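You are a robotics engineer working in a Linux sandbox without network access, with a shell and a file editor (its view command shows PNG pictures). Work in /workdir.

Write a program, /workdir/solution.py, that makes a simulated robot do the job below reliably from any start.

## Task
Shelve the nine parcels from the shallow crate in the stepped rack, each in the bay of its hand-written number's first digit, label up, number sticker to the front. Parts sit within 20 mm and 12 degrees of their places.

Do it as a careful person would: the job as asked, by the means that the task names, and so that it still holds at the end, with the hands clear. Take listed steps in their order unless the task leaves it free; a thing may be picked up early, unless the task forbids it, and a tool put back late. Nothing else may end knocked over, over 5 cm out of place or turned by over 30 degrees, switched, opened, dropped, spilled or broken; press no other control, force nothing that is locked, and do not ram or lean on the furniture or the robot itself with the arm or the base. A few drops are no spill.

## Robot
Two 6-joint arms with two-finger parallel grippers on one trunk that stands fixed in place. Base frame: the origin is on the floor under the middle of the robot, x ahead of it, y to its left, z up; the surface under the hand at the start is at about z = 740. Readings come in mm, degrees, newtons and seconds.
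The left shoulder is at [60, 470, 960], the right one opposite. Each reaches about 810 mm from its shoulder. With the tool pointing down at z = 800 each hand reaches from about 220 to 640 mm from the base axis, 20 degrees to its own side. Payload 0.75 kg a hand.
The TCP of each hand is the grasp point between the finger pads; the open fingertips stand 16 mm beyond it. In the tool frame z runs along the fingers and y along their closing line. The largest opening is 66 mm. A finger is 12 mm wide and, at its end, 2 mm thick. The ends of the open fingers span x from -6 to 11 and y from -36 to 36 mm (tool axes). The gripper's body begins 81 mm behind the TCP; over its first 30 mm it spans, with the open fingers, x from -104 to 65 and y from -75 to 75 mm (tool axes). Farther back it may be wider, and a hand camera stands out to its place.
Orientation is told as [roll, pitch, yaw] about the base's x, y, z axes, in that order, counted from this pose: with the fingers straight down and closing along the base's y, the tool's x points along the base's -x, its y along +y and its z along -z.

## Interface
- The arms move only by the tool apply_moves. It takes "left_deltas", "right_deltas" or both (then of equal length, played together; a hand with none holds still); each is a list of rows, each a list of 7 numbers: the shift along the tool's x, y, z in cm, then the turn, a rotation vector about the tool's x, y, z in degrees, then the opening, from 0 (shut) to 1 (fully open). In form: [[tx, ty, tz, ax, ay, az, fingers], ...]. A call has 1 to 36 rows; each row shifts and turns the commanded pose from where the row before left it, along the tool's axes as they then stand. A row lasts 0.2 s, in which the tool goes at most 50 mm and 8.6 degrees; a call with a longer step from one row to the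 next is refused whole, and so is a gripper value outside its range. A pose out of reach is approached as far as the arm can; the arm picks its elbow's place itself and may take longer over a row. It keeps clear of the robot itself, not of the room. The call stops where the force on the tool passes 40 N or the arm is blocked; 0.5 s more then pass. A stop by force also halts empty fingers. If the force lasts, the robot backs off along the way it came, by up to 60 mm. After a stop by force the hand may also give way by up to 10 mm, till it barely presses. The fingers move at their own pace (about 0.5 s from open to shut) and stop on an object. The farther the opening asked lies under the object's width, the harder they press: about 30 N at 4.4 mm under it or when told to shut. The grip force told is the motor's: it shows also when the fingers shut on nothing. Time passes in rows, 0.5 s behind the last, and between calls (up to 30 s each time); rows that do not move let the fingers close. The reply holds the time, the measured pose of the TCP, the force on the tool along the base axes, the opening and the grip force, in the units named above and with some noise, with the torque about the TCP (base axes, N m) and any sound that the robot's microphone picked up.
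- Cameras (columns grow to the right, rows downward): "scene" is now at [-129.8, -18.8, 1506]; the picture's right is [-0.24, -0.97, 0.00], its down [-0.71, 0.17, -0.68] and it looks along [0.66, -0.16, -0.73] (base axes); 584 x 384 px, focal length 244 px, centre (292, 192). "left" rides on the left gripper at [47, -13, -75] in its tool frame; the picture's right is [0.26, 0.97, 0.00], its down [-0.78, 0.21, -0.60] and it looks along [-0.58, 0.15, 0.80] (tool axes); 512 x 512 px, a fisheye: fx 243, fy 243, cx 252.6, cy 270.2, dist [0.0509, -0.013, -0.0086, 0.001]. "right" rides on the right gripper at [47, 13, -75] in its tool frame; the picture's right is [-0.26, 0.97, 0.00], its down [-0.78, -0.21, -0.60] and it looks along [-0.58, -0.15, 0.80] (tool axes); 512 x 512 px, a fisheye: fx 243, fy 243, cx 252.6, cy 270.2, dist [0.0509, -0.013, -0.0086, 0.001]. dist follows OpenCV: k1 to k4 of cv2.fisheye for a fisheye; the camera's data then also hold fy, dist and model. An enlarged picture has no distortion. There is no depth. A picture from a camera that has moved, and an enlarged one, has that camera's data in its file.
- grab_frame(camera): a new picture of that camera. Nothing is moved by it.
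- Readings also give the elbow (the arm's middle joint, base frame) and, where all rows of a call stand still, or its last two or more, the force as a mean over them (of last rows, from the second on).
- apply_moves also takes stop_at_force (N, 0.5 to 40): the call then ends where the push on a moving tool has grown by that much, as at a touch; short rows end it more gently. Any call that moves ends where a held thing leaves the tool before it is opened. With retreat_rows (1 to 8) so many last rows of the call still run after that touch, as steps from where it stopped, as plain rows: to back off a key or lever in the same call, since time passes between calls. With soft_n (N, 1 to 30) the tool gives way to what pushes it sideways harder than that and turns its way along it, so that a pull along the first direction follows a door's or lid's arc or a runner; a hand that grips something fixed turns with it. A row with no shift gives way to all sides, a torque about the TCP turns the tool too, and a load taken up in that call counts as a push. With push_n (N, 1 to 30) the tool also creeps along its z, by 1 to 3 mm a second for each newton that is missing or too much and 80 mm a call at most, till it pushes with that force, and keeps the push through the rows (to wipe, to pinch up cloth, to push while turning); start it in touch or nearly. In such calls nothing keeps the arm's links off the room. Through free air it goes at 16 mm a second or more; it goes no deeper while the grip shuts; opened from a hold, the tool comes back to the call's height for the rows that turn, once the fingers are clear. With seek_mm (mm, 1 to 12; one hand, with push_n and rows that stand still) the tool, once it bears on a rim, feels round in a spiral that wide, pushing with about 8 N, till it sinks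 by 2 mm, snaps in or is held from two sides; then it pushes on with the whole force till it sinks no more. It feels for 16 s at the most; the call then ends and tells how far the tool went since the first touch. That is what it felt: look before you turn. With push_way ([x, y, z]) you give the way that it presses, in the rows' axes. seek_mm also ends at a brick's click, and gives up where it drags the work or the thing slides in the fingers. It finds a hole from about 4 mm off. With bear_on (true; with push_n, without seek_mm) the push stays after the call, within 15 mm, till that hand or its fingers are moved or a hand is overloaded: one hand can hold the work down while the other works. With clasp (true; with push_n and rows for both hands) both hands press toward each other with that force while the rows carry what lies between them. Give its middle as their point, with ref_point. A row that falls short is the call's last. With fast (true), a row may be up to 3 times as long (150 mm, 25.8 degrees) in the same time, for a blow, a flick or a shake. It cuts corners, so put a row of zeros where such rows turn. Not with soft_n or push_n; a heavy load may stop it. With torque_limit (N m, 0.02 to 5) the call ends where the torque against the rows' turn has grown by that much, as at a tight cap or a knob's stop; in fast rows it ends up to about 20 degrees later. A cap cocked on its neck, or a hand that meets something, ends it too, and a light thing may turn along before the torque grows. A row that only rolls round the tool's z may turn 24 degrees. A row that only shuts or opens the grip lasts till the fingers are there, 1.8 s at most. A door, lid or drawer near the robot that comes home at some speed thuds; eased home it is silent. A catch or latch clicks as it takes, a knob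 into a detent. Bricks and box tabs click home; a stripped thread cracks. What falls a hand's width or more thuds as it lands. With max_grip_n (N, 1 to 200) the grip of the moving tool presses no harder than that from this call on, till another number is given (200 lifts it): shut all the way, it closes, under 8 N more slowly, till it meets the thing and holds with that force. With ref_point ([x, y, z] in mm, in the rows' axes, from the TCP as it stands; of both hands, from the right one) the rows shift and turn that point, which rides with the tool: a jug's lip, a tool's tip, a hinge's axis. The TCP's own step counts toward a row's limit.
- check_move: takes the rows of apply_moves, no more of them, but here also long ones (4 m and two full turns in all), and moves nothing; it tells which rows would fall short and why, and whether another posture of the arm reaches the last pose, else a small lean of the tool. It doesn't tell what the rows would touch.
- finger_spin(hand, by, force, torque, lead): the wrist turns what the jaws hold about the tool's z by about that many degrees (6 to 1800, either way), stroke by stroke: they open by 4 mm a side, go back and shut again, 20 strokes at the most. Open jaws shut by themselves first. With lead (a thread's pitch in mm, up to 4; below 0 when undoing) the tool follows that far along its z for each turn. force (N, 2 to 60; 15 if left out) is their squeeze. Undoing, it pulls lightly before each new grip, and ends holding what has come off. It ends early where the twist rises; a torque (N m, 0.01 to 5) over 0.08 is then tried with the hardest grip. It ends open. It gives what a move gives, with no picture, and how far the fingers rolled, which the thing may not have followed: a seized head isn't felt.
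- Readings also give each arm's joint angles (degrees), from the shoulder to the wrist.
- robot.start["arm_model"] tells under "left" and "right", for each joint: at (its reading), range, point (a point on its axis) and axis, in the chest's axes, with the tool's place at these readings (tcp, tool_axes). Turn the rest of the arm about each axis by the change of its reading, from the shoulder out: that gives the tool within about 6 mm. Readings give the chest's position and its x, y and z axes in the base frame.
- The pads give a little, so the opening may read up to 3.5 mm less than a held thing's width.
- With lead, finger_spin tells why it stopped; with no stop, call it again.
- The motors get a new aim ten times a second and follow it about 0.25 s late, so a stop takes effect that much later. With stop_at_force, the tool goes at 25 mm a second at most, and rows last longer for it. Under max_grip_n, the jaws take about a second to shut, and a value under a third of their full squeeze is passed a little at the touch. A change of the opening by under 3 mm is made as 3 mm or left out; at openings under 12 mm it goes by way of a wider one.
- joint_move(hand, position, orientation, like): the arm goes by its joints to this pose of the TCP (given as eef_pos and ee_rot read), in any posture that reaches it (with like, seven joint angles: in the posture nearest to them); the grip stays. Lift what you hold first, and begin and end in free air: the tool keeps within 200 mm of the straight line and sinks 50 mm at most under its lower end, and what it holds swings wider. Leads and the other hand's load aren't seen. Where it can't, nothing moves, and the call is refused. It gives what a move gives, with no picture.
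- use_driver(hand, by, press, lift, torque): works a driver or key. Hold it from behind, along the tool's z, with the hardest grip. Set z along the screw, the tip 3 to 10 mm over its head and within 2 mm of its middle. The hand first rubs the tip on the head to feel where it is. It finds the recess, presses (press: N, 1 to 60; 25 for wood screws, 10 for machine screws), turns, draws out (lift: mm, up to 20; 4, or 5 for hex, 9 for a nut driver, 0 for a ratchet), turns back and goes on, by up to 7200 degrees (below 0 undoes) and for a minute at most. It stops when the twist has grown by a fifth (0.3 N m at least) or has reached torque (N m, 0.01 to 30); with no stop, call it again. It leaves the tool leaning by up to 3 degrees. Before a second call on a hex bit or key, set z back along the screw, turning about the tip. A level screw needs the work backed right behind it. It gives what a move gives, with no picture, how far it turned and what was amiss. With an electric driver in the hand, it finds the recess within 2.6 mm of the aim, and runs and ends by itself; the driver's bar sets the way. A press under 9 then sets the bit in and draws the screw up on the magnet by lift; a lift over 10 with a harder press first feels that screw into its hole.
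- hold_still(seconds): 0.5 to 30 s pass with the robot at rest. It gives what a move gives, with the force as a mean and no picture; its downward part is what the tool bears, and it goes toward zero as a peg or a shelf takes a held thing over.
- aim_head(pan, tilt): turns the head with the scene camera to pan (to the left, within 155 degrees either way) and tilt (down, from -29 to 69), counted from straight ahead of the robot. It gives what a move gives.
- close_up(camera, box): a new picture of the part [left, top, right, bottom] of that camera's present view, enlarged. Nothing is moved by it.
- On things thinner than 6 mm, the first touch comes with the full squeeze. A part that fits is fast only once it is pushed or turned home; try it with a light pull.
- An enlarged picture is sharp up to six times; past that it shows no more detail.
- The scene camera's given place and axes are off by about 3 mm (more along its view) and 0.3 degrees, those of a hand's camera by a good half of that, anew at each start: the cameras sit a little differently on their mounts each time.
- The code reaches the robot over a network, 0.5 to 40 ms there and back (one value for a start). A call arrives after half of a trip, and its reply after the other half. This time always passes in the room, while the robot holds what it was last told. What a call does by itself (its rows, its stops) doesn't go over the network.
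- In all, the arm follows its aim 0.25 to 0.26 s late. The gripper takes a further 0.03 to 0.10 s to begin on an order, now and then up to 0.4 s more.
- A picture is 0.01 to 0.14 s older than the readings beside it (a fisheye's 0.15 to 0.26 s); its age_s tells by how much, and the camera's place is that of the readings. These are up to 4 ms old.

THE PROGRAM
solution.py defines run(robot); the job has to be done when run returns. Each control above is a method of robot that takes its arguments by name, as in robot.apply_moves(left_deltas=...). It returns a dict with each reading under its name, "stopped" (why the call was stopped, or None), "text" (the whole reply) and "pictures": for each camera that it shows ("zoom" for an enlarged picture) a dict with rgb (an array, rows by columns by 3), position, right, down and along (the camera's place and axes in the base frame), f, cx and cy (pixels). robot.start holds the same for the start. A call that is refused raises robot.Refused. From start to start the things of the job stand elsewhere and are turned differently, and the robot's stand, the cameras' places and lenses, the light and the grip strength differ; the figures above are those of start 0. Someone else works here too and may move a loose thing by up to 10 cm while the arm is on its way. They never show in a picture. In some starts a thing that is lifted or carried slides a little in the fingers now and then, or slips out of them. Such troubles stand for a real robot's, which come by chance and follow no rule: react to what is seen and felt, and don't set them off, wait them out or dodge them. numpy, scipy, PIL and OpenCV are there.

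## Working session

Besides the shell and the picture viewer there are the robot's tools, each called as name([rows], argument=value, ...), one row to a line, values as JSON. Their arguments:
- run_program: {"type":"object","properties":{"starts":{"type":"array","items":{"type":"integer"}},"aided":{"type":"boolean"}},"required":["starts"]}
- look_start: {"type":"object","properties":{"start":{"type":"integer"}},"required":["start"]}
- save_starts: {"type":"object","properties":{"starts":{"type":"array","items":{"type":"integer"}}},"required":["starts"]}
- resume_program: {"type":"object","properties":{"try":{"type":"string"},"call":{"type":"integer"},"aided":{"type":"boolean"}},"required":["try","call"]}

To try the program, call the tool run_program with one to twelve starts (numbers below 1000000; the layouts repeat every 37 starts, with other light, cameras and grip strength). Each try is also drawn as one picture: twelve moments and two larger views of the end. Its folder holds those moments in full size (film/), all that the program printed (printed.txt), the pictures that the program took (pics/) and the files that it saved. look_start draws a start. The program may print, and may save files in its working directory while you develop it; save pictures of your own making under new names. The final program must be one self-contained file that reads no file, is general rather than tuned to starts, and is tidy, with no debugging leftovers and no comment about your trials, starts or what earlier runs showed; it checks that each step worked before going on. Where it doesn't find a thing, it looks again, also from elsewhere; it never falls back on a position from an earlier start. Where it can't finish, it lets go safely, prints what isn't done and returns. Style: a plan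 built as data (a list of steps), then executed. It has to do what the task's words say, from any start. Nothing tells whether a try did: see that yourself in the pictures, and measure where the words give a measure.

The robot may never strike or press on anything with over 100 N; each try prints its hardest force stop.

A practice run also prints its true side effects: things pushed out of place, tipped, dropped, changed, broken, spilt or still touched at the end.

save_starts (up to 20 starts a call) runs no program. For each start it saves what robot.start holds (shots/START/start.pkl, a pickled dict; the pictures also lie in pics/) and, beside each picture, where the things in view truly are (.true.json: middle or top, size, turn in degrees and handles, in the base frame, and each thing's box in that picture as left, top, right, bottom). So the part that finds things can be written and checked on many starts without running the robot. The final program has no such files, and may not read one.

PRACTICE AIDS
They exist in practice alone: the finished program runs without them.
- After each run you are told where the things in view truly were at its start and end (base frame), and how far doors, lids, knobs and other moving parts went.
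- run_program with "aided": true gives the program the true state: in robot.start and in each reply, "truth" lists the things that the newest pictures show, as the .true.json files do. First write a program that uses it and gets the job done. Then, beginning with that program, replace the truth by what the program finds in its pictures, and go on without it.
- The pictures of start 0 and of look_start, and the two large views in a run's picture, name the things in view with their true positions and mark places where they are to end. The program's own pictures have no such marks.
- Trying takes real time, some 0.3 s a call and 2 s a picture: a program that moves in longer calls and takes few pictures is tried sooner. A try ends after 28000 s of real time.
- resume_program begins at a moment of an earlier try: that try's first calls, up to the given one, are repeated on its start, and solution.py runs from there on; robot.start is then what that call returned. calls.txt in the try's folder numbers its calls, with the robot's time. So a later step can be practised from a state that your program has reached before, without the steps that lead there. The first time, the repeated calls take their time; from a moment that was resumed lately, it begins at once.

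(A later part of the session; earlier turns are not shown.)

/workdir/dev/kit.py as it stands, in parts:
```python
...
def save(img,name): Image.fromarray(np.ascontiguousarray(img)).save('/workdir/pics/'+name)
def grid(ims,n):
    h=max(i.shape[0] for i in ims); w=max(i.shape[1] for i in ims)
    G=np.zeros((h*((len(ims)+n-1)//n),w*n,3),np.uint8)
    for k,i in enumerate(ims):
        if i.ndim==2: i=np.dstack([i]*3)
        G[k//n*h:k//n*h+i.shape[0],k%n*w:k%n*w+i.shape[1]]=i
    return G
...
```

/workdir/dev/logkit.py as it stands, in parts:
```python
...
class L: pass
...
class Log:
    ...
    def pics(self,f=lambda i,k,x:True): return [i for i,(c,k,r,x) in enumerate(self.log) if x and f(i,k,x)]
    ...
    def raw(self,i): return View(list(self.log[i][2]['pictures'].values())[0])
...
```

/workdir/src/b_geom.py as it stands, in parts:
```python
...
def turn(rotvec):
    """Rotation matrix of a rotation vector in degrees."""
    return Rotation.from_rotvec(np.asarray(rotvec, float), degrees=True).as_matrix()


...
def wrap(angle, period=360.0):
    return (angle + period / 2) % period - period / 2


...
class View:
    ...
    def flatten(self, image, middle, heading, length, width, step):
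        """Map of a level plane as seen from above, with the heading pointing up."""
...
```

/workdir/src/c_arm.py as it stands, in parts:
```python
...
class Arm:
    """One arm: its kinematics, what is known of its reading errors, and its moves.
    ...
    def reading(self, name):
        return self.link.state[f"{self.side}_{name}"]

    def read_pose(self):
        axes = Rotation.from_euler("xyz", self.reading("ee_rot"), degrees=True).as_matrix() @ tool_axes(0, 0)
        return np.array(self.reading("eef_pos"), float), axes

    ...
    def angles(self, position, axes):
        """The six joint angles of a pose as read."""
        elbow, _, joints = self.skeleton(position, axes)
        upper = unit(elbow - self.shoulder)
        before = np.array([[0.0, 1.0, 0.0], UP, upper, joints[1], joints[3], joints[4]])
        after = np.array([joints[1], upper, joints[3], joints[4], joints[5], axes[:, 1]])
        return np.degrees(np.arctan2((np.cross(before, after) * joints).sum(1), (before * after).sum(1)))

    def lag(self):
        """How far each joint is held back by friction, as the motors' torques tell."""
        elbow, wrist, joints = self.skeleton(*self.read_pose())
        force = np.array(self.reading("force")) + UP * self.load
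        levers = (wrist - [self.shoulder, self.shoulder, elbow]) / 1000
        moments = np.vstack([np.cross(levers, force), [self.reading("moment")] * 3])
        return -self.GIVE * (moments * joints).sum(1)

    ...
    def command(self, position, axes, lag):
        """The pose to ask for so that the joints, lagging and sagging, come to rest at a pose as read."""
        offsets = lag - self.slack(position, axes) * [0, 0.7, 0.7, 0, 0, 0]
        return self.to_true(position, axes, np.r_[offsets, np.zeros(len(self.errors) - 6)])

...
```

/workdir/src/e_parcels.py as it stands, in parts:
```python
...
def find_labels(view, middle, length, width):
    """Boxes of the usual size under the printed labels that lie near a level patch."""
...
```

View /workdir/runs/018_start23/film.png

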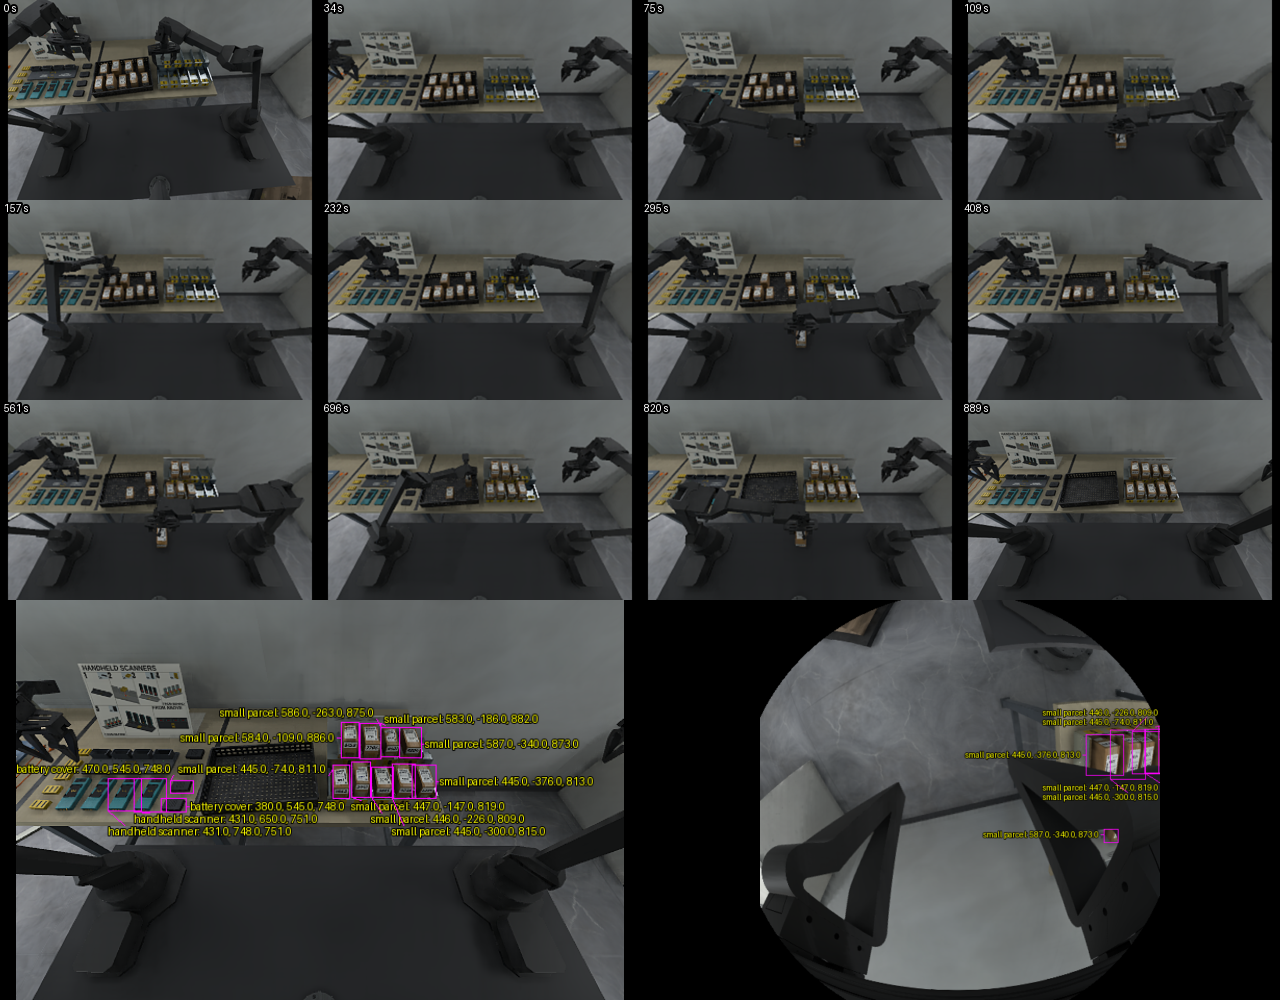

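```bash
cd /workdir && grep -n -A22 'pick left 3' runs/018_start0/trace.txt | head -24 | cut -c1-170; sed -n '/pick right 5 True/,/TROUBLE/p' runs/018_start0/trace.txt | cut -c1-170 | sed -n '12,45p' | grep -v miss; cat > dev/t13.py <<'E'
from logkit import *
A=Log('018_start4'); ims=[]
for i in A.pics(lambda i,k,x:x['step']['action']=='find_parcels')[:3]:
    v=A.raw(i); mid=np.array([480,20,813.]); flat=v.flatten(v.rgb,mid,0,440,560,1.0).copy()
    for b in find_labels(v,mid,440,560): cv2.circle(flat,(int(280-(b.top-mid)[1]),int(220-(b.top-mid)[0])),8,(255,0,0),2)
    ims.append(flat)
save(grid(ims,3),'a.png')
E
python dev/t13.py
```

```text
197:-- pick left 3 False 0 0.0 0.0
198-92 156.9 left 22  [527.4 179.5 856.6] 3.5 -0.6 F [-12.2, 7.6, -0.4] gap 65.9 0.0 
199-        miss [ 0.2  1.9 -3.6] [ 0.2  0.7 -0.2] [ 0.1  0.6 -1.3  0.6  1.3 -0. ]
200-93 grab_frame {'camera': 'left'}
201-      LOCATE 0.99 shift [-0.3  0.1  0. ] 0.0
202-94 159.1 left 6  [526.7 179.8 844.3] 3.8 -0.2 F [3.5, -1.8, 3.4] gap 65.9 0.0 
203-        miss [-0.2  2.1  1.3] [-0.1  0.2  0.1] [-1.   0.8  1.6  0.5 -1.3  0. ]
204-95 160.9 left 6  [526.8 176.7 838.4] 3.9 0.1 F [0.6, 1.0, 3.6] gap 65.9 0.1 
205-        miss [-0.3 -1.   0.4] [-0.3 -0.1  0.2] [-3.5  1.1  1.3  1.8 -1.2  0. ]
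206-96 163.0 left 8  [528.3 174.9 821.3] 4.2 0.8 F [5.4, -2.4, 10.5] gap 65.9 0.0 
207-        miss [ 1.1 -2.9  9. ] [-0.  -0.8  0.5] [-2.7  2.9  4.3 -2.1 -3.   0. ]
208-97 164.9 left 7  [534.6 171.4 822.2] 3.6 2.4 F [-8.0, 4.3, 9.3] gap 65.9 0.1 
209-        miss [ 7.1 -6.7 22.8] [-1.5 -2.5 -0.1] [ 2.   3.   2.2 -2.5 -0.8  0. ]
210-   TROUBLE the fingers met something beside parcel 3
211--- free_hands None None False 0.0 0.0 0.0
212-98 168.6 left 16  [538.3 172.8 953.9] 3.4 4.7 F [-2.2, 1.3, -5.4] gap 65.9 0.0 
213-        miss [ 3.8  1.1 21.7] [-1.3 -2.5 -0.1] [ 0.3 -1.3 -1.9  1.7  1.3  0. ]
214--- park left None False 0.0 0.0 0.0
215-99 173.2 left 20  [ 282.8  600.9 1100.6] -0.2 0.0 F [5.3, 3.3, 3.5] gap 65.9 0.0 
216-        miss [2.8 0.9 0.6] [-0.2 -0.  -0.2] [-0.2 -1.4  1.   0.6  1.2 -0. ]
217--- park right None False 0.0 0.0 0.0
218-100 175.3 right 8  [ 280.4 -700.2 1098.2] 0.0 -0.3 F [0.2, -1.1, -3.8] gap 53.8 0.1 
219-        miss [ 0.4 -0.2 -1.8] [0.4 0.3 0. ] [ 1.1 -1.5 -1.4 -1.7  1.   0. ]
--
67 106.8 right 6  [ 556.6 -100.6  813.2] 6.6 26.4 F [0.4, 0.7, 3.1] gap 65.9 0.0 
68 108.6 right 6  [ 555.6 -101.7  802.9] 6.2 26.4 F [1.4, 1.3, 2.2] gap 65.9 0.0 
69 110.3 right 6  [ 553.  -103.2  796. ] 6.2 26.1 F [2.0, 1.7, 2.5] gap 65.9 0.1 
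70 113.0 right 6 {'max_grip_n': 14.0} [ 552.7 -104.2  795.8] 6.0 26.0 F [-2.7, -2.3, 3.0] gap 45.8 13.3 
71 grab_frame {'camera': 'right'}
      HELD true-think [ 2.5  4.8 -2.7] tilt 0.0
72 116.4 right 14  [ 554.2 -104.4  905.2] 5.9 25.8 F [2.0, 1.2, -6.2] gap 45.4 14.7 
73 grab_frame {'camera': 'right'}
      TRUTH 5 [557. -99. 778.  97.   0.] -> [560. -99. 859.  96.   0.]
      HELD true-think [  4.1   4.6 -31.1] tilt 0.0
      SLID 0.74 [-1. 28.  0.] grip -9.4
74 119.6 right 12  [ 552.8 -104.4  850.5] 6.2 26.4 F [1.0, 0.2, 2.5] gap 45.4 14.7 
75 121.3 right 6  [ 554.9 -102.   849. ] 6.1 26.6 F [-7.4, -6.7, 0.9] gap 45.4 13.8 
76 123.1 right 6  [ 552.4 -101.9  844.3] 6.1 26.2 F [1.7, 2.2, 1.6] gap 45.4 14.5 
77 124.8 right 6  [ 552.  -102.2  838.7] 6.5 26.3 F [0.7, 0.1, 2.3] gap 45.4 14.3 
78 126.5 right 6  [ 552.2 -102.5  830.9] 6.4 26.2 F [-4.5, -3.7, 1.6] gap 45.4 14.1 
79 128.2 right 6  [ 552.4 -103.   823.3] 5.6 26.1 F [-7.4, -7.7, 2.2] gap 45.4 14.2 
80 130.0 right 6  [ 554.7 -100.8  823. ] 6.3 26.9 F [5.8, 5.6, 5.7] gap 45.8 15.0 
81 131.7 right 6  [ 553.2 -102.   823.3] 6.0 26.5 F [9.1, 8.1, -2.9] gap 45.4 13.9 
82 133.2 right 3  [ 551.8 -102.6  822. ] 6.3 26.4 F [4.2, 4.0, -2.6] gap 53.8 0.1 
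83 135.9 right 11  [ 553.1 -101.1  889.9] 6.2 26.1 F [1.7, 2.0, -5.1] gap 53.8 0.0 
```

View /workdir/pics/a.png

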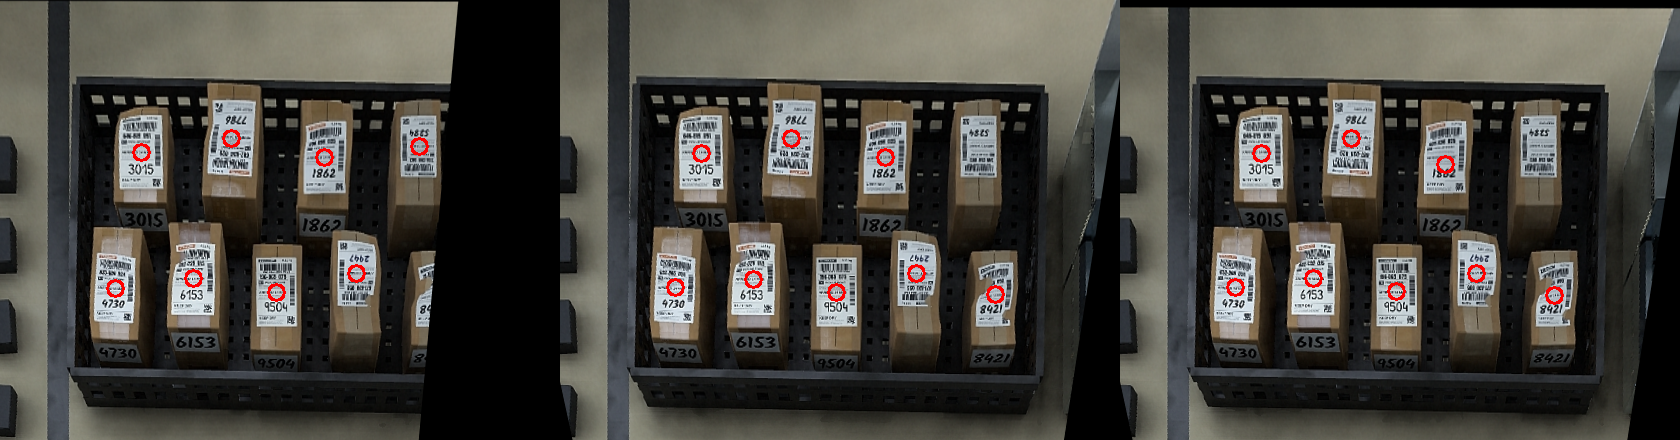

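```bash
cd /workdir && cat > dev/t14.py <<'E'
from logkit import *
np.set_printoptions(precision=2)
for run in ('018_start0','018_start23','018_start29'):
  A=Log(run); link=L(); link.state=dict(A.log[0][2]); arms={s:Arm(link,s) for s in('left','right')}; D={s:[] for s in arms}; held=None
  for i,(c,k,r,x) in enumerate(A.log):
    if c=='apply_moves':
        side='left' if 'left_deltas' in k else 'right'; a=arms[side]; rows=np.array(k[side+'_deltas'])
        p,ax=a.command(*a.read_pose(),a.lag()); p0=p.copy()
        for row in rows: p=p+ax@row[:3]*10; ax=ax@turn(row[3:6])
        link.state.update(r); a.load=1.6*(38<a.reading('finger_gap')<62 and a.reading('grip_force')>5)
        q,bx=a.command(*a.read_pose(),a.lag())
        D[side].append([np.linalg.norm(p-p0),*wrap(a.angles(q,bx)-a.angles(p,ax)),*(q-p),*a.lag()])
    else: link.state.update(r)
  for s in D:
    d=np.array(D[s]); m=(d[:,0]<30); e=d[m,1:10]; mad=lambda e:1.48*np.median(np.abs(e-np.median(e,0)),0)
    nxt=m[:-1]&m[1:]
    print(run,s,m.sum(),'short',mad(e),'long',mad(d[~m,1:10]),'lag1 corr',np.array([np.corrcoef(d[:-1][nxt,j],d[1:][nxt,j])[0,1] for j in range(1,7)]))
E
python dev/t14.py
```

```text
018_start0 left 60 short [0.18 0.3  0.35 0.24 0.23 0.24 1.28 1.62 3.57] long [0.25 0.41 0.38 0.28 0.36 0.42 1.63 1.39 2.83] lag1 corr [-0.05 -0.21 -0.18 -0.27 -0.31  0.09]
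018_start0 right 142 short [0.15 0.34 0.36 0.23 0.27 0.3  1.48 1.46 3.04] long [0.25 0.43 0.57 0.25 0.37 0.36 1.84 1.77 3.56] lag1 corr [-0.07 -0.35 -0.33 -0.29 -0.36 -0.23]
018_start23 left 118 short [0.19 0.34 0.39 0.2  0.3  0.19 1.35 1.52 3.26] long [0.23 0.46 0.48 0.22 0.38 0.37 1.43 2.01 3.98] lag1 corr [-0.04 -0.22 -0.5  -0.19 -0.32 -0.07]
018_start23 right 119 short [0.14 0.3  0.33 0.2  0.26 0.21 1.49 1.12 2.45] long [0.22 0.38 0.48 0.27 0.31 0.24 1.63 1.64 2.59] lag1 corr [ 0.06 -0.27 -0.36 -0.21 -0.2   0.08]
018_start29 left 128 short [0.13 0.32 0.38 0.24 0.33 0.24 1.15 1.71 2.91] long [0.25 0.52 0.39 0.37 0.42 0.32 2.16 1.68 4.03] lag1 corr [-0.02 -0.64 -0.47 -0.22 -0.5   0.01]
018_start29 right 120 short [0.18 0.36 0.43 0.2  0.35 0.2  1.57 1.4  2.99] long [0.21 0.4  0.68 0.27 0.41 0.27 1.87 1.74 3.26] lag1 corr [ 0.02 -0.37 -0.45 -0.2  -0.35 -0.22]
```

```bash
cd /workdir && wc -l src/*.py && cat src/a_head.py src/b_geom.py src/c_arm.py
```

```text
   27 src/a_head.py
  148 src/b_geom.py
  231 src/c_arm.py
  157 src/d_rack.py
  228 src/e_parcels.py
   99 src/e_reading.py
   76 src/f_scene.py
   61 src/g_hold.py
  175 src/g_plan.py
  253 src/h_job.py
   38 src/i_run.py
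 1493 total
"""Shelve nine numbered parcels from the crate in the stepped rack.

The head camera finds the rack, the crate and the parcels.  The hand cameras
sight the rack's number plates to learn how far each arm truly is from its
readings, and measure every parcel again just before it is gripped.  A parcel
that the right hand cannot shelve in one go (too far off, or sticker to the
back) is first set down on the flat deck between the arms.

Lengths are in mm and angles in degrees.  A heading is a direction in the floor
plane, counted from the base's x; a pitch leans the fingers towards the heading.
"""
from dataclasses import dataclass, field, replace
from itertools import product

import cv2
import numpy as np
from scipy.linalg import block_diag
from scipy.ndimage import map_coordinates
from scipy.optimize import least_squares, linear_sum_assignment
from scipy.spatial.transform import Rotation

UP = np.array([0.0, 0.0, 1.0])
SPAN = np.array([-1.0, 1.0])
TABLE_Z = 740.0
DECK_Z = 833.0
DECK_EDGE = 185.0


# ---------------------------------------------------------------- geometry

def turn(rotvec):
    """Rotation matrix of a rotation vector in degrees."""
    return Rotation.from_rotvec(np.asarray(rotvec, float), degrees=True).as_matrix()


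def turn_of(matrix):
    return Rotation.from_matrix(matrix).as_rotvec(degrees=True)


def about_z(angle):
    c, s = np.cos(np.radians(angle)), np.sin(np.radians(angle))
    return np.array([[c, -s, 0.0], [s, c, 0.0], [0.0, 0.0, 1.0]])


def wrap(angle, period=360.0):
    return (angle + period / 2) % period - period / 2


def unit(v):
    return v / np.maximum(np.linalg.norm(v, axis=-1, keepdims=True), 1e-9)


def first(pair):
    return pair[0]


def tool_axes(heading, pitch):
    return about_z(heading) @ turn([0, -pitch, 0]) @ np.diag([-1.0, 1.0, -1.0])


def lattice(*axes):
    return np.array(list(product(*axes)), float)


@dataclass
class Pose:
    """A pose of a hand whose fingers close on a level line."""
    position: np.ndarray
    heading: float
    pitch: float

    @property
    def axes(self):
        return tool_axes(self.heading, self.pitch)

    def shifted(self, ahead=0.0, up=0.0):
        return replace(self, position=self.position + about_z(self.heading) @ [ahead, 0, up])


@dataclass
class Box:
    """An upright box: middle of its foot, heading, and length, width, height."""
    foot: np.ndarray
    heading: float
    size: np.ndarray

    @property
    def top(self):
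        return self.foot + UP * self.size[2]

    def world(self, points):
        return np.asarray(points, float) @ about_z(self.heading).T + self.foot

    def local(self, points):
        return (np.asarray(points, float) - self.foot) @ about_z(self.heading)

    def moved(self, ahead, left, swing):
        return Box(self.world([ahead, left, 0]), wrap(self.heading + swing), self.size)

    def part(self, x, y, z):
        """The box spanned by three ranges in this box's own axes."""
        return Box(self.world([np.mean(x), np.mean(y), z[0]]), self.heading, np.ptp([x, y, z], axis=1).astype(float))

    def distance(self, points):
        """Signed distance of points from the box."""
        over = np.abs(self.local(points) - UP * self.size[2] / 2) - self.size / 2
        return np.linalg.norm(np.maximum(over, 0), axis=-1) + np.minimum(over.max(-1), 0)

    def skin(self):
        """Points spread over the edges and faces."""
        return self.world(lattice(np.linspace(-0.5, 0.5, 5), (-0.5, 0, 0.5), (0, 0.5, 1)) * self.size)


class View:
    """A picture with the camera that took it."""

    def __init__(self, picture):
        self.rgb = np.asarray(picture["rgb"])
        self.position = np.array(picture["position"], float)
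        axes = np.column_stack([picture["right"], picture["down"], picture["along"]])
        self.axes = Rotation.from_matrix(axes).as_matrix()
        self.focal = np.array([picture["f"], picture.get("fy", picture["f"])], float)
        self.centre = np.array([picture["cx"], picture["cy"]], float)
        self.fisheye = np.array(picture["dist"], float) if picture.get("model") == "fisheye" else None

    def moved(self, pivot, shift, rotation):
        """The same picture, its camera turned about a pivot and then shifted."""
        other = object.__new__(View)
        other.__dict__.update(self.__dict__)
        other.position = rotation @ (self.position - pivot) + pivot + shift
        other.axes = rotation @ self.axes
        return other

    def project(self, points):
        c = (np.asarray(points, float) - self.position) @ self.axes
        if self.fisheye is None:
            scale = 1 / np.maximum(c[..., 2], 1e-3)
        else:
            radius = np.maximum(np.hypot(c[..., 0], c[..., 1]), 1e-9)
            angle = np.minimum(np.arctan2(radius, c[..., 2]), 1.5)
            scale = angle * np.polyval([*self.fisheye[::-1], 1], angle ** 2) / radius
        return c[..., :2] * scale[..., None] * self.focal + self.centre

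    def sample(self, image, pixels, outside=np.nan):
        return map_coordinates(image, [pixels[..., 1] - 0.5, pixels[..., 0] - 0.5], order=1, cval=outside)

    def flatten(self, image, middle, heading, length, width, step):
        """Map of a level plane as seen from above, with the heading pointing up."""
        rows = length / 2 - (np.arange(round(length / step)) + 0.5) * step
        columns = width / 2 - (np.arange(round(width / step)) + 0.5) * step
        frame = about_z(heading)
        points = middle + rows[:, None, None] * frame[:, 0] + columns[None, :, None] * frame[:, 1]
        pixels = (self.project(points) - 0.5).astype(np.float32)
        return cv2.remap(image, pixels[..., 0], pixels[..., 1], cv2.INTER_LINEAR)


def contrast(view, image, inside, outside):
    """How much brighter an image is at one set of points than at another."""
    values = [view.sample(image, view.project(points), 0.0).mean(-1) for points in (inside, outside)]
    return values[0] - values[1]


def best_place(view, image, inside, outside, spots, headings):
    """The spot and heading at which a pattern of points shows the most contrast."""
    scores = np.array([contrast(view, image, *(spots[:, None] + points @ about_z(heading).T
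                                               for points in (inside, outside))) for heading in headings])
    row, column = np.unravel_index(scores.argmax(), scores.shape)
    return spots[column], float(headings[row])


def best_turns(view, pivot, image, inside, outside):
    """Small turns of a camera, ranked by the contrast that a pattern of points then shows."""
    turns = lattice(*[np.arange(-9, 9.1, 1.5)] * 3)
    turned_back = [(points - pivot) @ turn(turns) + pivot for points in (inside, outside)]
    return turns[np.argsort(-contrast(view, image, *turned_back))]

# ---------------------------------------------------------------- arms

class Trouble(Exception):
    """A step did not work out; the job goes on from a fresh look."""


class Arm:
    """One arm: its kinematics, what is known of its reading errors, and its moves.

    Poses given to and returned by the public methods are true poses.  The
    reading errors are joint offsets (6), a shift (3) and tilt (2) of the
    shoulder, link lengths (3) and sag under weight (2), kept in a Kalman filter.
    """
    ERROR_SPREAD = np.array([2, 1.2, 1.2, 4, 2, 3, 6, 6, 6, 0.5, 0.5, 2, 2, 1.5, 0.3, 0.3])
    UNMODELLED = np.diag(np.array([0.8, 0.8, 0.8, 0.25, 0.25, 0.2]) ** 2)
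    SHOULDER_CRANK = 11.3
    GIVE = np.array([0.33, 0.46, 0.46, 1.3, 1.0, 0.0])
    SLACK = np.array([0.06, -0.03, 0.38, 0.08, 0.2, 0.0])
    SLACK_PER_LEVER = np.array([0, 0.0016, 0, 0, 0, 0])
    SLACK_BIAS = np.array([0, -0.37, -0.17, 0, 0, 0])

    def __init__(self, link, side):
        self.link, self.side = link, side
        self.sign = 1.0 if side == "left" else -1.0
        model = link.state["arm_model"][side]
        points = np.array(model["point"] + [model["tcp"]]) + link.state["chest position"]
        self.shoulder = points[1]
        self.upper, self.fore, self.hand = (np.linalg.norm(points[a] - points[b]) for a, b in ((3, 1), (5, 3), (7, 5)))
        self.errors = np.zeros(len(self.ERROR_SPREAD))
        self.covariance = np.diag(self.ERROR_SPREAD ** 2)
        self.load = 0.0
        self.opening = 1.0

    def reading(self, name):
        return self.link.state[f"{self.side}_{name}"]

    def read_pose(self):
        axes = Rotation.from_euler("xyz", self.reading("ee_rot"), degrees=True).as_matrix() @ tool_axes(0, 0)
        return np.array(self.reading("eef_pos"), float), axes

    def skeleton(self, position, axes):
        """Elbow, wrist and the six joint axes for a pose as read."""
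        wrist = position - self.hand * axes[:, 2]
        span = np.linalg.norm(wrist - self.shoulder)
        along = (wrist - self.shoulder) / span
        hinge = unit(np.cross(UP, along))
        ahead = min((span ** 2 + self.upper ** 2 - self.fore ** 2) / (2 * span), self.upper)
        elbow = self.shoulder + ahead * along + np.sqrt(self.upper ** 2 - ahead ** 2) * np.cross(along, hinge)
        forearm = unit(wrist - elbow)
        return elbow, wrist, [UP, hinge, hinge, forearm, unit(np.cross(forearm, axes[:, 2])), axes[:, 2]]

    def ease(self, position, axes):
        """How far a true pose lies inside the arm's range: 1 is ample, below 0 is out."""
        position, axes = self.to_reading(position, axes, rounds=1)
        elbow, wrist, joints = self.skeleton(position, axes)
        span = np.linalg.norm(wrist - self.shoulder)
        upper = elbow - self.shoulder
        lean = np.degrees(np.arctan2(upper @ np.cross(joints[1], UP), upper[2])) - self.SHOULDER_CRANK
        bend = np.degrees(np.arccos(np.clip(joints[3] @ joints[5], -1, 1)))
        twist = np.degrees(np.arccos(np.clip(joints[1] @ joints[4], -1, 1)))
        spin = np.degrees(np.arccos(np.clip(joints[4] @ axes[:, 1], -1, 1)))
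        return min(1.0, (self.upper + self.fore - 8 - span) / 35, (span - 140) / 40, (68 - lean) / 8,
                   (bend - 8) / 20, (122 - bend) / 10, (115 - twist) / 25, (168 - spin) / 15)

    def to_true(self, position, axes, errors=None):
        e = self.errors if errors is None else errors
        elbow, wrist, joints = self.skeleton(position, axes)
        outward = np.cross(joints[1], UP)
        angles = e[:6].copy()
        angles[1:3] += e[14:16] * ((wrist - [self.shoulder, elbow]) @ outward - [400, 250]) / 200
        stretch = [unit(elbow - self.shoulder) * e[11], joints[3] * e[12], joints[5] * e[13]]
        position = position + sum(stretch)
        pivots = [self.shoulder] * 2 + [elbow + stretch[0]] + [wrist + stretch[0] + stretch[1]] * 3
        turns = turn(np.vstack([[e[9], e[10], 0], np.array(joints) * angles[:, None]]))
        for rotation, pivot in zip(turns[::-1], ([self.shoulder] + pivots)[::-1]):
            position, axes = rotation @ (position - pivot) + pivot, rotation @ axes
        return position + e[6:9], axes

    def to_reading(self, position, axes, rounds=3):
        p, a = position, axes
        for _ in range(rounds):
            got_p, got_a = self.to_true(p, a)
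            p, a = p + position - got_p, a @ got_a.T @ axes
        return p, a

    def pose(self):
        return self.to_true(*self.read_pose())

    def as_pose(self):
        position, axes = self.pose()
        heading = np.degrees(np.arctan2(-axes[0, 1], axes[1, 1]))
        return Pose(position, heading, np.degrees(np.arctan2(axes[:, 2] @ about_z(heading)[:, 0], -axes[2, 2])))

    def sensitivity(self):
        """Derivative of the present true pose (shift, turn) by the errors."""
        read = self.read_pose()
        position, axes = self.to_true(*read)
        nudged = (self.to_true(*read, self.errors + 0.01 * step) for step in np.eye(len(self.errors)))
        return np.array([np.r_[p - position, turn_of(a @ axes.T)] for p, a in nudged]).T / 0.01

    def doubt(self):
        """Covariance of the present true pose."""
        jacobian = self.sensitivity()
        return jacobian @ self.covariance @ jacobian.T + self.UNMODELLED

    def learn(self, offset, information):
        """Take in a sighting whose best fit, given the present doubt, moves the hand by `offset`."""
        jacobian, scatter = self.sensitivity(), np.linalg.inv(information + 1e-6 * np.eye(6))
        seen = offset + scatter @ np.linalg.solve(self.doubt(), offset)
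        gain = self.covariance @ jacobian.T @ np.linalg.inv(self.doubt() + scatter)
        self.errors = self.errors + gain @ seen
        self.covariance = self.covariance - gain @ jacobian @ self.covariance

    def look(self):
        """A picture of the hand camera, placed where the camera truly is."""
        return self.placed(self.link.grab(self.side))

    def placed(self, view):
        (read_p, read_a), (true_p, true_a) = self.read_pose(), self.pose()
        return view.moved(read_p, true_p - read_p, true_a @ read_a.T)

    def angles(self, position, axes):
        """The six joint angles of a pose as read."""
        elbow, _, joints = self.skeleton(position, axes)
        upper = unit(elbow - self.shoulder)
        before = np.array([[0.0, 1.0, 0.0], UP, upper, joints[1], joints[3], joints[4]])
        after = np.array([joints[1], upper, joints[3], joints[4], joints[5], axes[:, 1]])
        return np.degrees(np.arctan2((np.cross(before, after) * joints).sum(1), (before * after).sum(1)))

    def lag(self):
        """How far each joint is held back by friction, as the motors' torques tell."""
        elbow, wrist, joints = self.skeleton(*self.read_pose())
        force = np.array(self.reading("force")) + UP * self.load
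        levers = (wrist - [self.shoulder, self.shoulder, elbow]) / 1000
        moments = np.vstack([np.cross(levers, force), [self.reading("moment")] * 3])
        return -self.GIVE * (moments * joints).sum(1)

    def slack(self, position, axes):
        """The lag of each joint while it turns."""
        return self.SLACK + self.SLACK_PER_LEVER * np.linalg.norm((position - self.hand * axes[:, 2] - self.shoulder)[:2])

    def command(self, position, axes, lag):
        """The pose to ask for so that the joints, lagging and sagging, come to rest at a pose as read."""
        offsets = lag - self.slack(position, axes) * [0, 0.7, 0.7, 0, 0, 0]
        return self.to_true(position, axes, np.r_[offsets, np.zeros(len(self.errors) - 6)])

    def follow(self, poses, rest=3, **options):
        """Run through true poses, one row each; returns why the arm stopped early, if it did."""
        lag, angles = self.lag(), self.angles(*self.read_pose())
        position, axes = self.command(*self.read_pose(), lag)
        rows = []
        for pose in poses:
            read = self.to_reading(*pose)
            change = wrap(self.angles(*read) - angles)
            turning = np.abs(change) > 0.1
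            lag = np.where(turning, (np.sign(change) + self.SLACK_BIAS) * self.slack(*read), lag)
            angles = angles + change * turning
            p, a = self.command(*read, lag)
            shift, spin = p - position, turn_of(axes.T @ a)
            parts = int(max(np.linalg.norm(shift) / 48, np.linalg.norm(spin) / 8.3)) + 1
            for _ in range(parts):
                rows.append([*(axes.T @ shift / parts / 10), *(spin / parts), self.opening])
                axes = axes @ turn(spin / parts)
            position = p
        rows += [[0, 0, 0, 0, 0, 0, self.opening]] * rest
        for first in range(0, len(rows), 36):
            batch = [[float(v) for v in row] for row in rows[first:first + 36]]
            reply = self.link.call("apply_moves", **{f"{self.side}_deltas": batch}, **options)
            if reply["stopped"]:
                return reply["stopped"]
        return None

    def line(self, position, axes, pace):
        """Poses on the straight way from here, `pace` mm apart."""
        p, a = self.pose()
        spin = turn_of(axes @ a.T)
        count = int(max(np.linalg.norm(position - p) / pace, np.linalg.norm(spin) / 5, 2)) + 1
        return [(p + (position - p) * t, turn(spin * t) @ a) for t in np.arange(1, count + 1) / count]

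    def slide(self, pose, pace=15.0):
        """Go straight to a pose; returns the miss along the heading, to its left and upward."""
        stopped = self.follow(self.line(pose.position, pose.axes, pace))
        if stopped:
            raise Trouble(f"the {self.side} hand was stopped: {stopped}")
        return (self.pose()[0] - pose.position) @ about_z(pose.heading)

    def descend(self, pose, entry):
        """Come straight down to a pose; returns how far the hand stayed above it.

        The soft joints keep best to their line while they go on sinking, so the hand
        is lined up on the way, before the tight part begins `entry` mm above the pose.
        """
        for extra in (14, 9, 5, 2, 12, 7, 3, 0):
            miss = self.slide(pose.shifted(up=entry + extra), pace=7.0)
            if extra < 10 and abs(miss[1]) < 1.3 and abs(miss[0]) < 3:
                break
        for height in (entry * 0.55, entry * 0.2, 0, 0):
            miss = self.slide(pose.shifted(up=height), pace=6.0)
            if miss[2] > 12 or height == 0 and miss[2] < 2:
                break
        return miss[2] + height

    def set_opening(self, opening, rest=3, **options):
        self.opening = float(np.clip(opening, 0, 1))
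        return self.follow([], rest=rest, **options)


class Link:
    """The robot, with its latest readings."""

    def __init__(self, robot):
        self.robot = robot
        self.state = dict(robot.start)

    def call(self, control, **arguments):
        try:
            reply = getattr(self.robot, control)(**arguments)
        except self.robot.Refused as refusal:
            raise Trouble(f"{control} was refused: {refusal}") from None
        self.state.update(reply)
        return reply

    def grab(self, camera):
        return View(self.call("grab_frame", camera=camera)["pictures"][camera])

    def enlarge(self, camera, view, points):
        """An enlarged picture of the part of a camera's view that holds some points."""
        pixels = np.clip(view.project(points), 0, view.rgb.shape[1::-1])
        box = [int(value) for value in (*pixels.min(0), *np.ceil(pixels.max(0)))]
        return View(self.call("close_up", camera=camera, box=box)["pictures"]["zoom"])
```

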